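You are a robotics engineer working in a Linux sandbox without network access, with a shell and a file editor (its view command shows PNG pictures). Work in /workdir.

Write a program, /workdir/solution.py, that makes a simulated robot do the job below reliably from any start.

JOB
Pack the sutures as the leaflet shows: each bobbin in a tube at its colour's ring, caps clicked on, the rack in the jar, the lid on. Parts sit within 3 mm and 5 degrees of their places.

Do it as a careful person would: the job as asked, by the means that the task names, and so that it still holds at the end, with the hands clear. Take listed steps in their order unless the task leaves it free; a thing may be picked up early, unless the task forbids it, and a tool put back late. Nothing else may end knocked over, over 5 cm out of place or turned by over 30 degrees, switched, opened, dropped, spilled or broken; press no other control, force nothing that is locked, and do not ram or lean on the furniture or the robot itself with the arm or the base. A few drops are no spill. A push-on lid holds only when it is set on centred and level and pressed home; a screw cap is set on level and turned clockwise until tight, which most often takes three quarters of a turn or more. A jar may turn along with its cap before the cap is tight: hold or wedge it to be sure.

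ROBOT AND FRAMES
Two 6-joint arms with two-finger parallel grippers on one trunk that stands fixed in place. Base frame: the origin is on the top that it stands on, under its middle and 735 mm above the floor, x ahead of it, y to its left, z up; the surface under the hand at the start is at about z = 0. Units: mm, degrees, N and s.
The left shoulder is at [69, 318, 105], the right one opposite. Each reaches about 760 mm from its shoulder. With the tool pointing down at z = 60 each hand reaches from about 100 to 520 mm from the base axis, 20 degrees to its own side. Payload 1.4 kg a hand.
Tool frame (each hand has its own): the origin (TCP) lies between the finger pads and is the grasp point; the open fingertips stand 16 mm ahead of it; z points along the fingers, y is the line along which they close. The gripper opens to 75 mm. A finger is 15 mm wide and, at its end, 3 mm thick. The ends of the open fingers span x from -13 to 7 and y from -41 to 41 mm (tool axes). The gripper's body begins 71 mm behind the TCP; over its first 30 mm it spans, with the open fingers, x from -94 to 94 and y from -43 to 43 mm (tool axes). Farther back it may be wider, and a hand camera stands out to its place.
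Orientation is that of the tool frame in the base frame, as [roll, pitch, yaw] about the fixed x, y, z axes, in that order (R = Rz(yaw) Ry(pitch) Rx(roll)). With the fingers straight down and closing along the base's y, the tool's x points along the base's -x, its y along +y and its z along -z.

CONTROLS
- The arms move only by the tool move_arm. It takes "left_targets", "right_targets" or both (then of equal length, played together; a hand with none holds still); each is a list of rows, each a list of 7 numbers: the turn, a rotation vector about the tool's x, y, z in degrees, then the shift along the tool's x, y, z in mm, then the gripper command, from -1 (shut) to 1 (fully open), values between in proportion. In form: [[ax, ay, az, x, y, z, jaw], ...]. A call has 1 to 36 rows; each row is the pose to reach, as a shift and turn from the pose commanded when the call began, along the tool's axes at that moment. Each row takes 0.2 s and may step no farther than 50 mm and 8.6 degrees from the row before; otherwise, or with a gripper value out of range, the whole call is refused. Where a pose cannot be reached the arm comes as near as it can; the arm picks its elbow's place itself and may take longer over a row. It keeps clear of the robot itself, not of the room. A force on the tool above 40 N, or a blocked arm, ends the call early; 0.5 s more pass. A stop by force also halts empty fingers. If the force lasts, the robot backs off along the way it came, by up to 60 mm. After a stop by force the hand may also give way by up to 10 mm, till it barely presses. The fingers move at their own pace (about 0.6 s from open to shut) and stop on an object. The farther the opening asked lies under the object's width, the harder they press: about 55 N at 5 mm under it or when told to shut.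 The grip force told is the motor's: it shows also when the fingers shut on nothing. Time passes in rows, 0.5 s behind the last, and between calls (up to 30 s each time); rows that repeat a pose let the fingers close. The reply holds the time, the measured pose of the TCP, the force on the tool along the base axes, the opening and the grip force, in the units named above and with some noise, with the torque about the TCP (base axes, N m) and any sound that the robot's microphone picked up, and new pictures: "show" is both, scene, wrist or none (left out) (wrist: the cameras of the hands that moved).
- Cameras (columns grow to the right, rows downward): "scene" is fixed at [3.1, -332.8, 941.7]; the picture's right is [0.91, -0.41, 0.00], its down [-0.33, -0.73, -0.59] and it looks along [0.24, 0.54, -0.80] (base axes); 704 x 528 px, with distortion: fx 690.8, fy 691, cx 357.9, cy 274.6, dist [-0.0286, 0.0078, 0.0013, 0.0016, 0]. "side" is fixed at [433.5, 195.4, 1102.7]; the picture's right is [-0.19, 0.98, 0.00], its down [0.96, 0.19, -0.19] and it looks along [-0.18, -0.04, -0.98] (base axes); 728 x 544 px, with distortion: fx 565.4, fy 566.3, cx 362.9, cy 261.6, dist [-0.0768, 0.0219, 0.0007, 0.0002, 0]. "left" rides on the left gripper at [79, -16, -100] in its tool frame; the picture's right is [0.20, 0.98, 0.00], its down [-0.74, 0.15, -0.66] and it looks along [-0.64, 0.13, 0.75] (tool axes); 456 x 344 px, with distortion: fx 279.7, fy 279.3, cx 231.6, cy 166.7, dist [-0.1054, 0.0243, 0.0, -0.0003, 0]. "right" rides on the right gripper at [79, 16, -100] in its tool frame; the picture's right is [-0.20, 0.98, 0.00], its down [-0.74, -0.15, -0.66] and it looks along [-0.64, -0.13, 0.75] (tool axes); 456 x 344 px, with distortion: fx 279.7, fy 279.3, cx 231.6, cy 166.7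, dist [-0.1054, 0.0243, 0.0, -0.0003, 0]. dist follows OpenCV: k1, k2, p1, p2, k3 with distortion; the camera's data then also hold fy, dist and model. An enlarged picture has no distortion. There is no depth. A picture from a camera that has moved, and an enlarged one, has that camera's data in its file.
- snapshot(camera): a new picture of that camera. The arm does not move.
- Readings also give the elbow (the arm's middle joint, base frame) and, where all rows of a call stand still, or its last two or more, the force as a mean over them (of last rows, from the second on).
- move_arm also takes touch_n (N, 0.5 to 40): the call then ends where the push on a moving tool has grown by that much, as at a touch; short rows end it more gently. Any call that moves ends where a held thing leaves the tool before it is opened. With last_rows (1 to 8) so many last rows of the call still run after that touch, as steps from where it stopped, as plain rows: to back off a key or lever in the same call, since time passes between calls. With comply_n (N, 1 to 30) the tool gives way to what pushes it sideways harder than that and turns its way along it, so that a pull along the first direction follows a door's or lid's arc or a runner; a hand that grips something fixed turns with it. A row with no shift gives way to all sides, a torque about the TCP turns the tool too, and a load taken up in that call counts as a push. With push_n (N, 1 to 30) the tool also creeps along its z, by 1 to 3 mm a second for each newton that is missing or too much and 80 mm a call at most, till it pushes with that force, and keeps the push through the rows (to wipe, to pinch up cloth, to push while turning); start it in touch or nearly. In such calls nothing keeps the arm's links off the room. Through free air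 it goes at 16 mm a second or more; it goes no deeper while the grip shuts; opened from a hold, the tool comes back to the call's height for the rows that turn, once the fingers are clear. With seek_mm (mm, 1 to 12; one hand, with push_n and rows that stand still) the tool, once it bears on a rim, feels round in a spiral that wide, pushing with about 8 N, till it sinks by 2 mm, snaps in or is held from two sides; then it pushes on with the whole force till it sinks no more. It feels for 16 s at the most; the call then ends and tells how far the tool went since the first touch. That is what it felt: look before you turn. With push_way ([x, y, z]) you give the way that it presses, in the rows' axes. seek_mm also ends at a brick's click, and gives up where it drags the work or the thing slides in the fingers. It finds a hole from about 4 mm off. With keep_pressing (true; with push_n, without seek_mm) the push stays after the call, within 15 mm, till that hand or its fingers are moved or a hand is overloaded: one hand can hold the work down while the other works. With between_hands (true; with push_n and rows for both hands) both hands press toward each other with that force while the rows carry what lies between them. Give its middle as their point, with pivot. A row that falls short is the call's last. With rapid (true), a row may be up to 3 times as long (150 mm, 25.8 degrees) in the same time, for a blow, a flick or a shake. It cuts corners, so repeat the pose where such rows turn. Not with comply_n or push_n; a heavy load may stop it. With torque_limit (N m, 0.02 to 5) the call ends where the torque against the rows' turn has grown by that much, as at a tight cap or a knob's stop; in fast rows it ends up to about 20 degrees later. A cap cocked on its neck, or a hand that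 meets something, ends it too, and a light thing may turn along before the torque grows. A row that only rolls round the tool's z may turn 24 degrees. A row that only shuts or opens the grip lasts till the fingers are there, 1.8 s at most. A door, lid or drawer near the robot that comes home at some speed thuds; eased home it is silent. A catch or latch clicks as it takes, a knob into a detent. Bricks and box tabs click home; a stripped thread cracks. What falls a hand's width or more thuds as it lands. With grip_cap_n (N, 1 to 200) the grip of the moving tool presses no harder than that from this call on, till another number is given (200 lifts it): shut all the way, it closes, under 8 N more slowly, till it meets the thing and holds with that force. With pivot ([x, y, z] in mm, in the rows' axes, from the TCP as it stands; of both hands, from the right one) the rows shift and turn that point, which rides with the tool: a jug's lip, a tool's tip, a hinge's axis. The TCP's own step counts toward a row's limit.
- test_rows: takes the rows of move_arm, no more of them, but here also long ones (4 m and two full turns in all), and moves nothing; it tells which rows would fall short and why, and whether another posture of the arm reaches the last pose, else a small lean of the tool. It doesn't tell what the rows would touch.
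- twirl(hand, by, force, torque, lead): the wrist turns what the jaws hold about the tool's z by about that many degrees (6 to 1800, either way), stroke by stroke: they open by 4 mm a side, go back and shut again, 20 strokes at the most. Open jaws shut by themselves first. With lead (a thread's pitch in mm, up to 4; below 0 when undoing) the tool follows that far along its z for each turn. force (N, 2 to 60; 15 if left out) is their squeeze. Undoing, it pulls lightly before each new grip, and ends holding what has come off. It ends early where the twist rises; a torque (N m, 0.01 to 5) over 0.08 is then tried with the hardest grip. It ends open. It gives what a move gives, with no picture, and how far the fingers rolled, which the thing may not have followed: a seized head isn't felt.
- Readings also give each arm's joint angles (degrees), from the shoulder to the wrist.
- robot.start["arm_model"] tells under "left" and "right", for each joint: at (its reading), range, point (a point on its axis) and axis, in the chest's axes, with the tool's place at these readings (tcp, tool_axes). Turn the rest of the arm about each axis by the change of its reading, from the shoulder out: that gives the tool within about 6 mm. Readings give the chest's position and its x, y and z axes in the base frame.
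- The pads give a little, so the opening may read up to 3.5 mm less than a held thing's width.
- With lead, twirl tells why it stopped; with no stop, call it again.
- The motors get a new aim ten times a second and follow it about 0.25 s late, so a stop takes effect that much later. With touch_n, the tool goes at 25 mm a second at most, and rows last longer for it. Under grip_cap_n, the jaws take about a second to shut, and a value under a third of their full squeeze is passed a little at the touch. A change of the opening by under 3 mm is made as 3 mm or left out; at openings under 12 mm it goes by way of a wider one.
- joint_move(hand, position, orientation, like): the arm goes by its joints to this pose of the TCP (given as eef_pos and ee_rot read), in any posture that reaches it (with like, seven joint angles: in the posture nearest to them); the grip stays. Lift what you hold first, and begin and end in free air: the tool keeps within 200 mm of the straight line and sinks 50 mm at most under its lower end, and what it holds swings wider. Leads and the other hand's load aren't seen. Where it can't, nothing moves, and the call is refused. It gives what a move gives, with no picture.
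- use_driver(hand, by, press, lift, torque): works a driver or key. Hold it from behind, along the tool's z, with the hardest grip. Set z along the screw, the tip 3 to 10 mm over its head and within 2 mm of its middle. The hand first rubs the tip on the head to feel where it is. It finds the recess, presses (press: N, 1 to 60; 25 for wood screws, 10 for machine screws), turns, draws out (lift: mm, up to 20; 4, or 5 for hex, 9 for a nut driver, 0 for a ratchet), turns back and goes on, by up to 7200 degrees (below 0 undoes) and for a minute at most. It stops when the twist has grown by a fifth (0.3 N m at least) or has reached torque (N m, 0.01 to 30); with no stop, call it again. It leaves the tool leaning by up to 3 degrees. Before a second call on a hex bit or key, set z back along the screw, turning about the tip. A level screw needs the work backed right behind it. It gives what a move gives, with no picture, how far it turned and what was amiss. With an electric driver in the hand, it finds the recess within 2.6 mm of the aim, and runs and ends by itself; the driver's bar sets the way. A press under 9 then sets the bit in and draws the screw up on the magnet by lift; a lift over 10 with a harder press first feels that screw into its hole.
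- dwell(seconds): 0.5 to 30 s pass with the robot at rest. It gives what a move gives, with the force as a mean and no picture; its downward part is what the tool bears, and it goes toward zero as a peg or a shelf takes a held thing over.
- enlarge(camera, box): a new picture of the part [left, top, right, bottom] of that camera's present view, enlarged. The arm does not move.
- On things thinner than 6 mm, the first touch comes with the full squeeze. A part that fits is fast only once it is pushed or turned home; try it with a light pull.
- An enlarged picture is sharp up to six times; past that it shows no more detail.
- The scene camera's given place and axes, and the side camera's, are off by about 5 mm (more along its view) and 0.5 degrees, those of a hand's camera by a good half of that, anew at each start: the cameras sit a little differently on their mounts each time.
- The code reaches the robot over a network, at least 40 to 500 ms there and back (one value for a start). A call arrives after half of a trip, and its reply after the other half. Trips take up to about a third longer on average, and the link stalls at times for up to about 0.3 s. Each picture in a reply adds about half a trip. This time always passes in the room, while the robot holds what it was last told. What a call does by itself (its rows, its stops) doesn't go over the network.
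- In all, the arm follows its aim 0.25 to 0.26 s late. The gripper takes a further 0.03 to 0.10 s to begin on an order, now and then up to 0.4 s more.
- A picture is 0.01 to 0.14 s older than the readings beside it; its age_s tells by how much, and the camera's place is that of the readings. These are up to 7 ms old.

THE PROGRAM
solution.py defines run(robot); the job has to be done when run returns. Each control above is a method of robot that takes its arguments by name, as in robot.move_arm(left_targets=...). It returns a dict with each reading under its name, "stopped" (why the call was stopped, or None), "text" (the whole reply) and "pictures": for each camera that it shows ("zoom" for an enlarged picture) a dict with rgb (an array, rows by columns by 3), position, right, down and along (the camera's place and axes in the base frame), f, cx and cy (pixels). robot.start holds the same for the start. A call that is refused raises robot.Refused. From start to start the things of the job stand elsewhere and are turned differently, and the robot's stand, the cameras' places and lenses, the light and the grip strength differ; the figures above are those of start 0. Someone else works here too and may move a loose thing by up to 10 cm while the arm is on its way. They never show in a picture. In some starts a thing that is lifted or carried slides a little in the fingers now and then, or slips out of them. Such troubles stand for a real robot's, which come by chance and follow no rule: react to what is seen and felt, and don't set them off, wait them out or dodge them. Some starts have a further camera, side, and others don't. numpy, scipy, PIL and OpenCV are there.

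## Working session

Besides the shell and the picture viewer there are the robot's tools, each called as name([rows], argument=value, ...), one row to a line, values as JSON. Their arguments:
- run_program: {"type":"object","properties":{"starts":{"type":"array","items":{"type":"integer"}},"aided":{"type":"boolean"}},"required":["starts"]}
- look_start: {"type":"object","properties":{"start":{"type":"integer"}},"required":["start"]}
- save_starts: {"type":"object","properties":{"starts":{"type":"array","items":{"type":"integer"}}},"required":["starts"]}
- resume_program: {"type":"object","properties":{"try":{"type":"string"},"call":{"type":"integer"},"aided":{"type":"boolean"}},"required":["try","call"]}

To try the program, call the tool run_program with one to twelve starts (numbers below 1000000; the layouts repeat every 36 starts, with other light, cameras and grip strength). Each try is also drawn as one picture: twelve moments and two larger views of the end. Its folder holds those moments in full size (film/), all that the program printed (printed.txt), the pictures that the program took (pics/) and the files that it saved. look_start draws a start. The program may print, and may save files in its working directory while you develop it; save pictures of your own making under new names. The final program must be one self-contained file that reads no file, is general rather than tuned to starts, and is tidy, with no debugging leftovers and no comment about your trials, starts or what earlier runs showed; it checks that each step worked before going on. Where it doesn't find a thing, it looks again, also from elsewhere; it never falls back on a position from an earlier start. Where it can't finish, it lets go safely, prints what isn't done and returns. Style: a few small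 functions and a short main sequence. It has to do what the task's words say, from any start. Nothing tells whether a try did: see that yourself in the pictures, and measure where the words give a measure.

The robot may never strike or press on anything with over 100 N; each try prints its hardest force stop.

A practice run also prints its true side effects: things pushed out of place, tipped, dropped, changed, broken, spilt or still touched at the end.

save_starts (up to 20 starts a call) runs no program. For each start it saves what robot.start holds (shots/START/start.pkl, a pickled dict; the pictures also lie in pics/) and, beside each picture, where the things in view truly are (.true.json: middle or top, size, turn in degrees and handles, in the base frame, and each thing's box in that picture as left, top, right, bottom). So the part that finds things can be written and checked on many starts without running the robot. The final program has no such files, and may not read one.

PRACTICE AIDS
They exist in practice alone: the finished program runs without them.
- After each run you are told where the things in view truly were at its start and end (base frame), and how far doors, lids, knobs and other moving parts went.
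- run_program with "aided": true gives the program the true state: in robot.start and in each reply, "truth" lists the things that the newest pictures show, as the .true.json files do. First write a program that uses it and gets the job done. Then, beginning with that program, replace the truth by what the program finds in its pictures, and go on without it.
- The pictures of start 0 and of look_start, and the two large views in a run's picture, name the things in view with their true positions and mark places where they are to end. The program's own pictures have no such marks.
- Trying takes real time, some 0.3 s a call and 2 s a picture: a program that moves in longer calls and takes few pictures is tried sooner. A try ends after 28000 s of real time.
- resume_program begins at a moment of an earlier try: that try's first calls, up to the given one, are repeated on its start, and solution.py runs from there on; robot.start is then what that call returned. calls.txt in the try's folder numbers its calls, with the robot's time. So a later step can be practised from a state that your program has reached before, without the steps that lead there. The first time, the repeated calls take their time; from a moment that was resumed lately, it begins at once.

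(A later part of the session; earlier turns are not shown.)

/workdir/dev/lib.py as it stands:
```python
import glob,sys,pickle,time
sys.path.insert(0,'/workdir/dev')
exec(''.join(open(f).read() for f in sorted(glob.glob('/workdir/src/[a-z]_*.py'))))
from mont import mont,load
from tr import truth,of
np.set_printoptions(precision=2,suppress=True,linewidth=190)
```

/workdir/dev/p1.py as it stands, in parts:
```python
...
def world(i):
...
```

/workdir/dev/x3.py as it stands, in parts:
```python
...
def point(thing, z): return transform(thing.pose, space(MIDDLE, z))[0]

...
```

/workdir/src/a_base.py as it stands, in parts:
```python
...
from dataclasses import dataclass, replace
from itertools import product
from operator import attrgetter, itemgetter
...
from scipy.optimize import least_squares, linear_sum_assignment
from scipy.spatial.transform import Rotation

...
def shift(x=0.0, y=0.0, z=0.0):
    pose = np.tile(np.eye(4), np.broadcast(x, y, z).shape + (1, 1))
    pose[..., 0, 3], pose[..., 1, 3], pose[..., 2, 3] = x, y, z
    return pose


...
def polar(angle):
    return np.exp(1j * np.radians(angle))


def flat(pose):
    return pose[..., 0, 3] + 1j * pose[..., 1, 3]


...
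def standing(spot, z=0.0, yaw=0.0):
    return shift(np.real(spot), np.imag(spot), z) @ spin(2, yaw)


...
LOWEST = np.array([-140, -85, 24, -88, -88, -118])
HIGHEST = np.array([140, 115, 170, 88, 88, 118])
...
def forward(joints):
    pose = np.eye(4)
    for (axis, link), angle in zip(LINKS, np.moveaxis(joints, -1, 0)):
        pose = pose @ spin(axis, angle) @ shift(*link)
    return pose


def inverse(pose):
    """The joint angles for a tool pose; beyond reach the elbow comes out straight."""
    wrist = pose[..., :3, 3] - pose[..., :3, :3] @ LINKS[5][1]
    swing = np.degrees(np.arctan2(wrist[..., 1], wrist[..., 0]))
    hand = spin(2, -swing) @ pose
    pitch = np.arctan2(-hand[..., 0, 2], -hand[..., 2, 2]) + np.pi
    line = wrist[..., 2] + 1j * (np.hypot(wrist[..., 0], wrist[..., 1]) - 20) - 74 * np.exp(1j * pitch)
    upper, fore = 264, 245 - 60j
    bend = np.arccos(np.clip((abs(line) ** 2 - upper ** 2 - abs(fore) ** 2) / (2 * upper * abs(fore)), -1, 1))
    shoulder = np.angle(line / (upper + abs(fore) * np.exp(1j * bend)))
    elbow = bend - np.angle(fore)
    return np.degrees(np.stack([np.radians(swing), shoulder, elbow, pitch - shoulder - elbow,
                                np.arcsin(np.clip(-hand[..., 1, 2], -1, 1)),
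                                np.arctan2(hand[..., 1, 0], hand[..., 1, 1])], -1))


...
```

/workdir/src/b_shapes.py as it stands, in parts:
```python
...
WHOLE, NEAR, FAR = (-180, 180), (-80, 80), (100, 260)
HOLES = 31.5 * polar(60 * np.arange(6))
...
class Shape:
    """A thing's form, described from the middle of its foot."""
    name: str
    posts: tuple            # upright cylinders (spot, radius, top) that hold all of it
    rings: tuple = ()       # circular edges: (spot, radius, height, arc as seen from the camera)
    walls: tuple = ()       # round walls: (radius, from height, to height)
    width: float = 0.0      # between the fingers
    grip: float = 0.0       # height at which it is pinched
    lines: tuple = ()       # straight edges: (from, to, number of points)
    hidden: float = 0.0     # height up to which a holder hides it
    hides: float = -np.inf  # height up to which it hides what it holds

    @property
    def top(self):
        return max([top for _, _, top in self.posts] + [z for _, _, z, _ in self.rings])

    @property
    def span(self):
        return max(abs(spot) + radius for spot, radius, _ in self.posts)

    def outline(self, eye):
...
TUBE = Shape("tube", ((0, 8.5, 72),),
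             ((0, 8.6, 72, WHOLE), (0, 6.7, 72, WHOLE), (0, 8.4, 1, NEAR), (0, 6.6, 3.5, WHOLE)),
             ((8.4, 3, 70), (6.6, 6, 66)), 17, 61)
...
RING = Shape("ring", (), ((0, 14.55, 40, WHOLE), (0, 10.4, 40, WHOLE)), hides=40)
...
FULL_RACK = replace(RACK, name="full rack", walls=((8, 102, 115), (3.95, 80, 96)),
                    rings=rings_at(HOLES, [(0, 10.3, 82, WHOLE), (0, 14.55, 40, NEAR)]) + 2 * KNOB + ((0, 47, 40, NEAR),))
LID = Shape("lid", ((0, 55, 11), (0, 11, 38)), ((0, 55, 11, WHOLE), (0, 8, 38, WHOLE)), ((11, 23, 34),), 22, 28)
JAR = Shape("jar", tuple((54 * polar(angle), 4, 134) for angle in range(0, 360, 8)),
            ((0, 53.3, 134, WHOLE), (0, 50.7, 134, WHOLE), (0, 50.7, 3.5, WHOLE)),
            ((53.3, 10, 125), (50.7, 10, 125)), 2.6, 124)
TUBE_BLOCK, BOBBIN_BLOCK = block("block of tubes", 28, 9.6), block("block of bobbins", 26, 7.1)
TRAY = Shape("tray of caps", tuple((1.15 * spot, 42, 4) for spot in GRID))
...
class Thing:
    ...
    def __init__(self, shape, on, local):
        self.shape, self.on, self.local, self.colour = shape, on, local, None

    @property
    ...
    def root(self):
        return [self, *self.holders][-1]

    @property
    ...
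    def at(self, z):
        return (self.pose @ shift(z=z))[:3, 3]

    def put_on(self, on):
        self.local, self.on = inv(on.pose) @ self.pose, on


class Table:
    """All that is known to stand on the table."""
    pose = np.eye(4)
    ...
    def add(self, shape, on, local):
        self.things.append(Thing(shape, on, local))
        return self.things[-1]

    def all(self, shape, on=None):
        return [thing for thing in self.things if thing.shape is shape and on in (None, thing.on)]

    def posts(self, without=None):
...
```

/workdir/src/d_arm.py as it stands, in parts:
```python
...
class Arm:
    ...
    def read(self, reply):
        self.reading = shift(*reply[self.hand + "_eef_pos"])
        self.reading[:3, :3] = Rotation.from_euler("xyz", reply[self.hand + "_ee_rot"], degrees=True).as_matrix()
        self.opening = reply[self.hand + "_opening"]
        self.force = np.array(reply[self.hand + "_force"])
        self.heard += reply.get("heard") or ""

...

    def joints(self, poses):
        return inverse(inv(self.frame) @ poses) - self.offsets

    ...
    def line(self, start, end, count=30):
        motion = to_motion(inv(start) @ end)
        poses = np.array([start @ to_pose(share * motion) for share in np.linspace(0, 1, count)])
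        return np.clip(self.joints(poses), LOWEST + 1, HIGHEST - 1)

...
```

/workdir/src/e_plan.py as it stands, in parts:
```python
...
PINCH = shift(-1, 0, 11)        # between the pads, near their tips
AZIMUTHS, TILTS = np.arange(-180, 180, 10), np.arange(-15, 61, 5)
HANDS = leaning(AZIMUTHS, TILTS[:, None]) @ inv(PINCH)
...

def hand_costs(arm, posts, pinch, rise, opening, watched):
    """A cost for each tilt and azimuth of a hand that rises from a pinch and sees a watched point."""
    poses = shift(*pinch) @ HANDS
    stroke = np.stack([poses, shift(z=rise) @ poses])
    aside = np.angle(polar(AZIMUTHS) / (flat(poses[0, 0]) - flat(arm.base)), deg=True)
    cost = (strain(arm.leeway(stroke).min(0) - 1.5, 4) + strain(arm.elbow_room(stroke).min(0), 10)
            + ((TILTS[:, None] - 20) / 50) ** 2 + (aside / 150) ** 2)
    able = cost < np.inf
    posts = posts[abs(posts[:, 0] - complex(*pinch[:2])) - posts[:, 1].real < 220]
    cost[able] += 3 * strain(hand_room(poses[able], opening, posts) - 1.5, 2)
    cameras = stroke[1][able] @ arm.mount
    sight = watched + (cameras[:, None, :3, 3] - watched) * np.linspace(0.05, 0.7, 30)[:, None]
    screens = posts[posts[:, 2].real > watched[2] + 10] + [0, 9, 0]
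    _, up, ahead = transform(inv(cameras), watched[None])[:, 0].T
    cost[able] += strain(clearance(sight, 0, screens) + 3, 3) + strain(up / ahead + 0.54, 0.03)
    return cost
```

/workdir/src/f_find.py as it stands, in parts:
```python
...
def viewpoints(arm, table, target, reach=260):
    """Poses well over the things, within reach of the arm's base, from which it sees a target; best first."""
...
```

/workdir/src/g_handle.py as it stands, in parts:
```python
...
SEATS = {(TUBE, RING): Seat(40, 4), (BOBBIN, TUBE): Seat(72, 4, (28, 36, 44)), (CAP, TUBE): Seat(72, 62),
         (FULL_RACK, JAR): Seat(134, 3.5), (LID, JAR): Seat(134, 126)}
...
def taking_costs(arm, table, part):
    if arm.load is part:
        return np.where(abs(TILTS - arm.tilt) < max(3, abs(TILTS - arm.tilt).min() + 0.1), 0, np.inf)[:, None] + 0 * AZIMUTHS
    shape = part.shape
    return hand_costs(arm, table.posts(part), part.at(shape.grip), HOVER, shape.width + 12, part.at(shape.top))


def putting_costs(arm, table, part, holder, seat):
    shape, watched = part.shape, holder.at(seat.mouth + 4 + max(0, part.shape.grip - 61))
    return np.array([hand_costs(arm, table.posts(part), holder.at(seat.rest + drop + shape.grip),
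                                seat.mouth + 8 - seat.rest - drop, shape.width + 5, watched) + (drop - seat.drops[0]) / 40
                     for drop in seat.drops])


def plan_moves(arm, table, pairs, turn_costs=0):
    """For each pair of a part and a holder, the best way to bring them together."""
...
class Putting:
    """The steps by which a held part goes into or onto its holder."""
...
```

View /workdir/view/a.png

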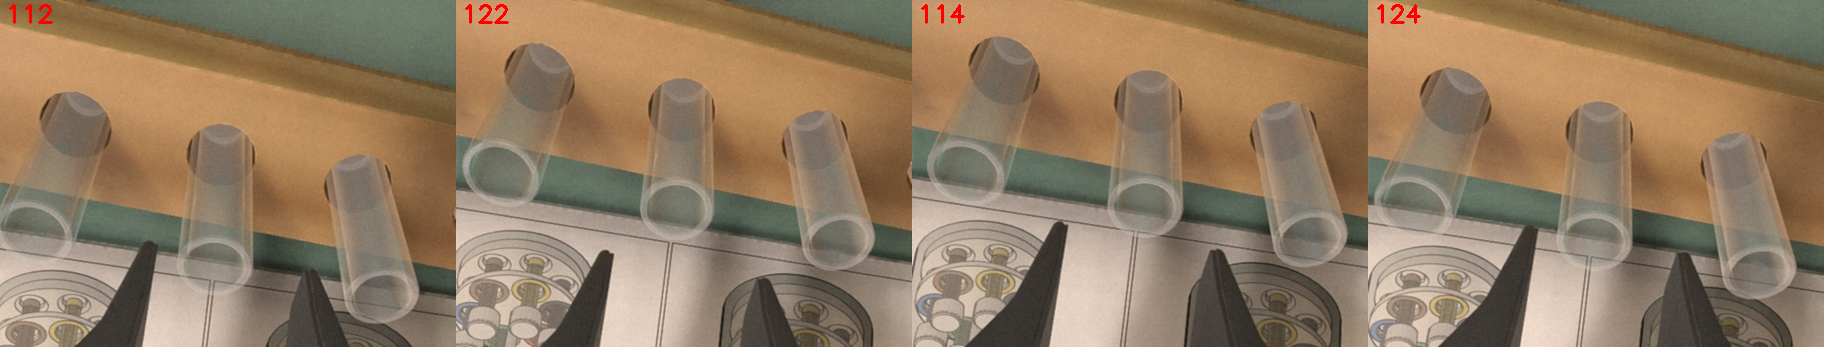

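```bash
cd /workdir/dev; python - <<'EOF'
import re,glob,collections,numpy as np
np.set_printoptions(precision=1,suppress=True,linewidth=200)
E=collections.defaultdict(list);Sk=collections.defaultdict(list)
for f in sorted(glob.glob('/workdir/runs/014_*/log.txt')):
    for l in open(f):
        m=re.search(r'MOVE \w+ (.*) cost',l)
        if m and 'TRUTH' not in l: k=m[1]
        m=re.search(r'ENTER (\S+) \[(.*)\]',l)
        if m: E[k].append((float(m[1]),float(m[2].split()[2])))
        m=re.search(r'SINK (\S+) (\S+) \[(.*)\]',l)
        if m: Sk[k].append((float(m[2])-float(m[1]),float(m[3].split()[2])))
for D in (E,Sk):
  for k,v in D.items():
    v=np.array(sorted(v));print(k,len(v),'h',np.percentile(v[:,0],[0,10,50,90]),'F',np.percentile(v[:,1],[0,10,50,90]),'worst',[tuple(x.round(1).tolist()) for x in v[-7:]])
EOF
cat > p5.py <<'EOF'
from p1 import *
def log(*a): pass
for i in (0,4,18,29,24):
    tab,rack,arm,arms=world(i);R=arms[1];rack.shape=FULL_RACK;jar=tab.all(JAR)[0]
    m=plan_moves(R,tab,[(rack,jar)])[0]
    a=shift(*rack.at(109+33))@m.hand;rack.local=inv(shift(*rack.at(109))@m.hand)@rack.pose;rack.on=R;R.load=rack;R.aim=R.reading=R.base@forward(R.joints(a))
    goal=Putting(m,tab).goal(134+28)
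    side=viewpoints(R,tab,jar.at(110),420)[0]
    for s,e in((a,side),(side,goal),(a,goal)):
        up,down=(R.line(end,shift(z=max(0,R.ceiling-end[2,3]))@end) for end in(s,e))
        for leg in(up,np.linspace(up[-1],down[-1],40),down[::-1]):
            p=R.frame@forward(leg)@rack.local;print(np.degrees(np.arccos(p[:,2,2])).max().round(1),p[-1,2,3].round(),end=' | ')
        print()
    print()
EOF
cd ..; sed -i 's|/ (2 \* upper \* abs(fore)), -1, 1))|/ (2 * upper * abs(fore)), -1, 0.99))|; s|beyond reach the elbow comes out straight|beyond reach the arm stretches toward it|' src/a_base.py; cd dev; python p5.py
```

```text
tube 53 h [-5.9 -5.4 -4.6 -3.5] F [-1.1  0.2  1.   1.9] worst [(-3.6, 1.2), (-3.5, 0.4), (-1.9, 12.2), (-0.6, 16.6), (-0.4, 16.3), (-0.3, 14.5), (-0.3, 15.0)]
bobbin 56 h [-6.2 -5.6 -4.6 -2.3] F [-1.2  0.1  1.   7.7] worst [(-2.4, 4.6), (-2.2, 6.0), (-1.8, 9.0), (-1.7, 9.0), (-1.6, 7.2), (-1.5, 9.4), (-1.5, 11.0)]
cap 46 h [-5.6 -5.3 -4.5 -4. ] F [-1.2  0.2  0.7  1.4] worst [(-4.1, 0.3), (-4.0, 0.6), (-4.0, 0.6), (-3.6, 0.9), (-3.4, 1.1), (-2.8, 0.3), (-1.7, 8.2)]
full rack 8 h [-6.1 -5.8 -0.2  0.8] F [-2.7 -1.4  1.4  8.5] worst [(-5.7, -0.9), (-5.1, -2.7), (-0.3, -0.8), (-0.0, 7.7), (-0.0, 2.8), (0.8, 10.3), (1.0, 3.7)]
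lid 7 h [-5.7 -5.3 -4.8 -4.2] F [-0.3 -0.3 -0.2  0.5] worst [(-5.7, -0.3), (-5.0, -0.3), (-4.8, 0.3), (-4.8, 0.8), (-4.7, 0.0), (-4.4, -0.2), (-3.9, -0.2)]
tube 48 h [-0.3 -0.1  0.4  1.2] F [0.2 0.4 0.9 2.1] worst [(1.2, 1.0), (1.2, 1.0), (1.3, 0.7), (1.3, 1.4), (1.5, 2.5), (1.5, 1.0), (1.5, 1.2)]
bobbin 48 h [-0.9 -0.5  0.2  1. ] F [0.1 0.4 0.9 1.4] worst [(1.0, 0.5), (1.0, 0.4), (1.0, 0.7), (1.1, 1.9), (1.2, 1.5), (1.5, 1.4), (1.7, 1.0)]
full rack 11 h [-2.5 -2.3  1.7  2.9] F [-3.  -1.7 -0.6  4.4] worst [(1.5, 2.1), (1.7, -1.6), (2.5, 3.6), (2.7, 4.4), (2.9, 5.4), (2.9, 2.7), (125.2, -3.0)]
lid 7 h [1.4 1.5 2.1 2.9] F [-1.   0.9  3.5  4.6] worst [(1.4, 2.1), (1.6, 3.5), (1.8, 3.0), (2.1, -1.0), (2.5, 5.0), (2.8, 4.3), (2.9, 4.3)]
nan 101.0 | 5.0 160.0 | 5.0 160.0 | 
5.0 160.0 | 5.0 162.0 | 0.0 162.0 | 
nan 101.0 | 3.1 162.0 | 0.0 162.0 | 

3.1 95.0 | 5.0 165.0 | 5.0 165.0 | 
5.0 165.0 | 5.0 162.0 | 0.0 162.0 | 
3.1 95.0 | 3.1 162.0 | 0.0 162.0 | 

nan 109.0 | 5.6 165.0 | 5.0 165.0 | 
5.0 165.0 | 5.0 157.0 | 0.9 157.0 | 
nan 109.0 | 3.1 157.0 | 0.9 157.0 | 

3.1 107.0 | 7.0 165.0 | 5.0 165.0 | 
5.0 165.0 | 5.2 162.0 | nan 162.0 | 
3.1 107.0 | 3.1 162.0 | nan 162.0 | 

nan 159.0 | 6.6 166.0 | 5.0 166.0 | 
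5.0 166.0 | 6.7 140.0 | 3.1 140.0 | 
nan 159.0 | 3.1 140.0 | 3.1 140.0 | 
/workdir/dev/p5.py:12: RuntimeWarning: invalid value encountered in arccos
  p=R.frame@forward(leg)@rack.local;print(np.degrees(np.arccos(p[:,2,2])).max().round(1),p[-1,2,3].round(),end=' | ')
```

```bash
cd /workdir/dev; cat > p6.py <<'EOF'
from p1 import *
for i in (14,27,26,30):
    tab,rack,arm,arms=world(i);rings=[tab.add(RING,rack,standing(s)) for s in HOLES]
    print(i,[round(abs(flat(t.pose)-flat(arm.base))) for t in tab.all(TUBE)],[round(abs(flat(t.pose)-flat(arm.base))) for t in rings])
    ms=plan_moves(arm,tab,list(product(tab.all(TUBE),rings)))
    print(np.array([m.cost for m in ms]).reshape(6,6));print([round(np.degrees(np.arccos(-m.hand[2,2]))) for m in ms[::6]])
    t=max(tab.all(TUBE),key=lambda t:abs(flat(t.pose)-flat(arm.base)));print(taking_costs(arm,tab,t).min(1)[6:]);print(putting_costs(arm,tab,t,min(rings,key=lambda t:abs(flat(t.pose)-flat(arm.base))),SEATS[TUBE,RING]).min(2)[0][6:])
EOF
python p6.py
```

```text
14 [500, 495, 494, 495, 500, 508] [411, 398, 367, 348, 362, 394]
[[ inf 1.79 0.59 0.38 0.54 1.31]
 [ inf 1.73 0.5  0.28 0.44 1.25]
 [ inf 1.73 0.5  0.28 0.44 1.25]
 [ inf 1.73 0.5  0.28 0.44 1.25]
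 [ inf 1.73 0.5  0.28 0.45 1.25]
 [ inf 1.74 0.51 0.29 0.45 1.25]]
[15, 15, 15, 15, 15, 15]
[ inf 0.1  0.06 0.08 0.13 0.19 0.28 0.39 0.52 0.67]
[1.88 1.26 0.42 0.2  0.24 0.49 0.98  inf  inf  inf]
27 [485, 476, 470, 468, 469, 473] [373, 390, 378, 347, 328, 341]
[[1.23 5.18 1.9  0.65 0.43 0.59]
 [1.19 6.39 1.88 0.56 0.35 0.51]
 [1.14 6.71 1.84 0.54 0.32 0.48]
 [1.14 7.68 1.84 0.54 0.32 0.48]
 [1.14 7.32 1.84 0.54 0.33 0.49]
 [1.14 5.15 1.84 0.54 0.32 0.48]]
[35, 35, 35, 35, 35, 35]
[0.21 0.19 0.17 0.19 0.21 0.27 0.34 0.45 0.63 0.78]
[ inf 2.11 0.62 0.24 0.27 0.53 1.08  inf  inf  inf]
26 [445, 441, 441, 444, 451, 461] [300, 293, 264, 239, 248, 279]
[[1.65 1.52 0.64 0.3  0.4  0.93]
 [1.63 1.49 0.65 0.31 0.4  0.94]
 [1.62 1.48 0.65 0.31 0.4  0.94]
 [1.65 1.51 0.65 0.31 0.4  0.94]
 [1.72 1.58 0.65 0.31 0.4  0.94]
 [1.88 1.87 0.66 0.31 0.41 0.94]]
[10, 10, 10, 10, 10, 5]
[0.08 0.04 0.05 0.09 0.14 0.2  0.29 0.4  0.53 0.67]
[1.89 1.28 0.43 0.23 0.28 0.55 1.09  inf  inf  inf]
30 [449, 444, 442, 444, 449, 457] [292, 276, 294, 325, 339, 323]
[[0.48 0.3  0.51 1.63 1.68 1.3 ]
 [0.67 0.49 0.7  1.76 1.63 1.44]
 [0.47 0.29 0.5  1.62 1.61 1.29]
 [0.45 0.28 0.48 1.61 1.62 1.28]
 [0.46 0.28 0.49 1.61 1.67 1.28]
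 [0.46 0.28 0.49 1.61 1.85 1.29]]
[30, 30, 30, 30, 30, 30]
[0.07 0.04 0.05 0.08 0.13 0.2  0.28 0.39 0.52 0.67]
[1.43 1.15 0.39 0.2  0.27 0.55 1.11  inf  inf  inf]
```

```bash
cd /workdir; cp -r src /tmp/src_014; grep -h " errors 8" runs/01[34]_*/log.txt | sed -E 's/.*worst ([0-9.]+).*/\1/' | sort -n | tr '\n' ' '; echo; grep -h " errors [2-7]" runs/01[34]_*/log.txt | sed -E 's/.*worst ([0-9.]+).*/\1/' | sort -n | tail -5 | tr '\n' ' '
python - <<'EOF'
import re
def sub(path, old, new, count=1):
    s=open(path).read(); assert s.count(old)>=1, (path, old); open(path,'w').write(s.replace(old,new) if count==0 else s.replace(old,new,count))
A,B,C,D,E,F=[f'/workdir/src/{n}.py' for n in('a_base','b_shapes','c_vision','d_arm','e_plan','f_find')]
sub(A,'from itertools import product','from itertools import chain, product')
sub(A,'from scipy.spatial.transform','from scipy.spatial import Delaunay\nfrom scipy.spatial.transform')
sub(A,'''def inverse(pose):
    """The joint angles for a tool pose; beyond reach the arm stretches toward it."""''','''def inverse(pose, stretch=516):
    """The joint angles for a tool pose, which is drawn in level where it lies beyond the arm's stretch."""''')
sub(A,'''    upper, fore = 264''','''    line = line.real + 1j * np.minimum(line.imag, np.sqrt(np.maximum(stretch ** 2 - line.real ** 2, 0)))
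    upper, fore = 264''')
sub(A,'-1, 0.99))','-1, 1))')
sub(D,'''    def joints(self, poses):
        return inverse(inv(self.frame) @ poses) - self.offsets''','''    def joints(self, poses, stretch=516):
        return inverse(inv(self.frame) @ poses, stretch) - self.offsets''')
sub(D,'np.clip(self.joints(poses), LOWEST + 1, HIGHEST - 1)','np.clip(self.joints(poses, 513.7), LOWEST + 1, HIGHEST - 1)')
# shapes
sub(B,'''    hides: float = -np.inf  # height up to which it hides what it holds
''','''    hides: float = -np.inf  # height up to which it hides what it holds
    aside: tuple = (0, 0, 0)    # of the pinch from its axis, along the tool's axes
''')
sub(B,'''JAR = Shape("jar", tuple((54 * polar(angle), 4, 134) for angle in range(0, 360, 8)),
            ((0, 53.3, 134, WHOLE), (0, 50.7, 134, WHOLE), (0, 50.7, 3.5, WHOLE)),
            ((53.3, 10, 125), (50.7, 10, 125)), 2.6, 124)''','''JAR = Shape("jar", tuple((54 * polar(angle), 4, 134) for angle in range(0, 360, 8)),
            ((0, 53, 134, WHOLE), (0, 50.3, 134, WHOLE), (0, 50, 5, WHOLE)),
            ((52.9, 10, 125), (50, 10, 125)), 3.5, 127, aside=(-5, 51, 8))''')
sub(B,'''        self.shape, self.on, self.local, self.colour = shape, on, local, None
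''','''        self.shape, self.on, self.local = shape, on, local
        self.level = local[2, 3]        # the height at which it is known to stand
        self.colour = self.home = None
''')
sub(B,'''        return [self, *self.holders][-1]
''','''        """The loose thing that it is a part of."""
        return self.on.root if self.holders and self.on.shape not in (TRAY, JAR) else self
''')
sub(B,'''    def put_on(self, on):
        self.local, self.on = inv(on.pose) @ self.pose, on
''','''    def put_on(self, on):
        self.local, self.on = inv(on.pose) @ self.pose, on

    def distance(self, other):
        return abs(flat(self.pose) - flat(other))
''')
sub(B,'''    def all(self, shape, on=None):
        return [thing for thing in self.things if thing.shape is shape and on in (None, thing.on)]
''','''    def all(self, *shapes):
        return [thing for thing in self.things if thing.shape in shapes]
''')
sub(E,'''def hand_costs(arm, posts, pinch, rise, opening, watched):
    """A cost for each tilt and azimuth of a hand that rises from a pinch and sees a watched point."""
    poses = shift(*pinch) @ HANDS
''','''def hand_costs(arm, posts, pinch, aside, rise, opening, watched):
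    """A cost for each tilt and azimuth of a hand that rises from a pinch and sees a watched point."""
    poses = shift(*pinch) @ HANDS @ shift(*aside)
''')
sub(E,'''    aside = np.angle(polar(AZIMUTHS) / (flat(poses[0, 0]) - flat(arm.base)), deg=True)''','''    askew = np.angle(polar(AZIMUTHS) / (complex(*pinch[:2]) - flat(arm.base)), deg=True)''')
sub(E,'(aside / 150)','(askew / 150)')
sub(E,'np.arange(-15, 61, 5)','np.arange(-15, 71, 5)')
EOF
python - <<'EOF'
import numpy as np
up,fo=264,abs(245-60j)
for L in (516,513.7): print(np.degrees(np.arccos((L*L-up*up-fo*fo)/(2*up*fo)))+13.76)
EOF
```

```text
1.3 1.3 1.5 1.6 1.6 1.7 1.7 1.8 1.9 2.0 2.0 2.0 2.0 2.2 2.2 2.5 2.8 3.0 3.0 3.3 3.6 3.9 4.1 18.0 
12.4 13.5 17.0 17.5 17.7 17.25498601038033
25.134884688562128
```

```bash
cd /workdir; grep -l "worst 18.0" runs/01[34]_*/log.txt; f=$(grep -l "worst 18.0" runs/01[34]_*/log.txt|head -1); grep -E " errors |fit rack pic[0-9]{1,3} .*lean\[.* [1-9][0-9]\.[0-9]\] moved|TRUTH MOVED" $f | head -36 | cut -c1-170
```

```text
runs/014_start9/log.txt
[ 11   21.3]  fit rack pic11 share 0.92 at[-10.2 -93.9 273.9] lean[-3.4 41.7] moved[ 1.2 -1.  -3.7 -3.3  2.   0.1] 
[ 11   21.3]  errors 1 rack [206.17 200.97] worst 1.1 offsets [ 0.    0.25  0.1   3.31  1.58 -0.43]
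[ 13   28.7]  errors 2 rack [205.38 201.54] worst 1.2 offsets [0.01 0.22 0.04 3.6  1.79 0.51]
[ 16   40.4]  fit rack pic16 share 0.87 at[  1.5 -90.3 251.8] lean[ 0.7 33.9] moved[ 0.9 -0.3  0.2 -0.1 -0.  -0.5] 
[ 16   40.4]  errors 3 rack [205.36 201.39] worst 1.2 offsets [-0.    0.37  0.02  3.57  1.9   0.52]
[ 18   48.2]  fit rack pic18 share 0.91 at[  2.3 -94.5 220.7] lean[-3.7 49.8] moved[-0.4 -0.3  0.5  0.1 -0.2 -0.7] 
[ 18   48.2]  errors 4 rack [205.27 201.61] worst 1.2 offsets [-0.01  0.21 -0.01  3.68  1.9   0.49]
[ 20   53.9]  fit rack pic20 share 0.91 at[  2.3 -98.9 240.2] lean[-3.7 49.5] moved[ 0.1 -0.5 -0.1 -0.3  0.  -0.6] 
[ 20   53.9]  errors 5 rack [205.52 201.35] worst 1.2 offsets [-0.01  0.09  0.01  3.62  1.79  0.56]
[ 22   57.5]  fit rack pic22 share 0.88 at[  0.3 -90.  251.9] lean[ 1.  34.1] moved[ 0.8  0.7  0.6  0.2  3.  -0.5] 
[ 22   57.5]  errors 6 rack [205.56 201.41] worst 1.2 offsets [-0.01  0.1  -0.06  3.66  1.76  0.56]
[ 24   64.6]  errors 7 rack [205.37 201.56] worst 1.2 offsets [-0.02  0.09 -0.14  3.73  1.78  0.48]
[ 26   72.5]  fit rack pic26 share 0.92 at[  2.  -94.5 219.5] lean[-3.7 49.7] moved[-1.1 -0.1 -0.3 -0.1  0.2 -0.7] 
[ 26   72.5]  errors 8 rack [205.03 201.48] worst 1.3 offsets [-0.02  0.09 -0.29  3.83  1.82  0.53]
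[ 98  286.7]  fit rack pic98 share 0.85 at[  20.5 -142.4  495.9] lean[ 4.6 52.3] moved[-3.6 -8.   5.8  1.4 -0.4 -0.1] 
[ 98  286.7]  errors 1 rack [212.91 210.68] worst 1.1 offsets [-0.    0.5   0.18  3.36  1.35 -0.61]
[100  291.6]  fit rack pic100 share 0.66 at[  -4.3 -146.5  350.5] lean[ 9.6 55.9] moved[-3.  -6.1  0.8 -2.4  0.6 -2.3] 
[100  291.6]  errors 2 rack [224.06 206.62] worst 11.0 offsets [ 0.01 -1.32 -0.1   5.01  2.8  -1.09]
[102  296.6]  fit rack pic102 share 0.82 at[   1.4 -148.1  338.8] lean[ 9.8 56.5] moved[-3.3 20.1 -5.7  0.5 -0.4 -4.1] 
[102  296.6]  errors 3 rack [218.36 204.53] worst 12.4 offsets [-0.02 -0.73 -0.76  5.45  2.23 -0.55]
[104  299.9]  fit rack pic104 share 0.87 at[   1.6 -154.4  391.8] lean[ 6.3 53.8] moved[-0.5  0.4 -0.8  0.5 -0.1 -0.4] 
[104  299.9]  errors 4 rack [217.63 203.9 ] worst 13.5 offsets [-0.02 -0.65 -0.15  4.77  2.21 -0.7 ]
[106  304.1]  fit rack pic106 share 0.91 at[  -5.5 -122.6  310.4] lean[ 7.7 55.8] moved[ 2.4  4.  -2.3  1.4  2.7  2.8] 
[106  304.1]  errors 5 rack [216.18 205.  ] worst 17.0 offsets [-0.   -0.2  -0.05  4.39  1.74 -0.8 ]
[108  307.6]  fit rack pic108 share 0.87 at[  -1.  -163.4  399.8] lean[ 8.  56.6] moved[ 1.3  2.3 -0.9  0.4 -0.3 -0.3] 
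[108  307.6]  errors 6 rack [215.96 205.36] worst 17.5 offsets [-0.   -0.04 -0.13  4.38  1.74 -0.75]
[110  310.8]  fit rack pic110 share 0.87 at[  -7.8 -189.3  509.5] lean[ 7.5 55.1] moved[ 1.1  4.5 -2.1 -0.  -0.1 -0.5] 
[110  310.8]  errors 7 rack [215.38 205.49] worst 17.7 offsets [-0.01  0.09 -0.08  4.29  1.68 -0.87]
[112  314.0]  errors 8 rack [214.32 205.92] worst 18.0 offsets [-0.01  0.2  -0.23  4.28  1.57 -0.99]
[293  535.9] TRUTH MOVED tube rack [206.0, 200.0, 59.0] -> [204.0, 203.0, 59.0] yaw 154.0 153.0 tilt 0
```

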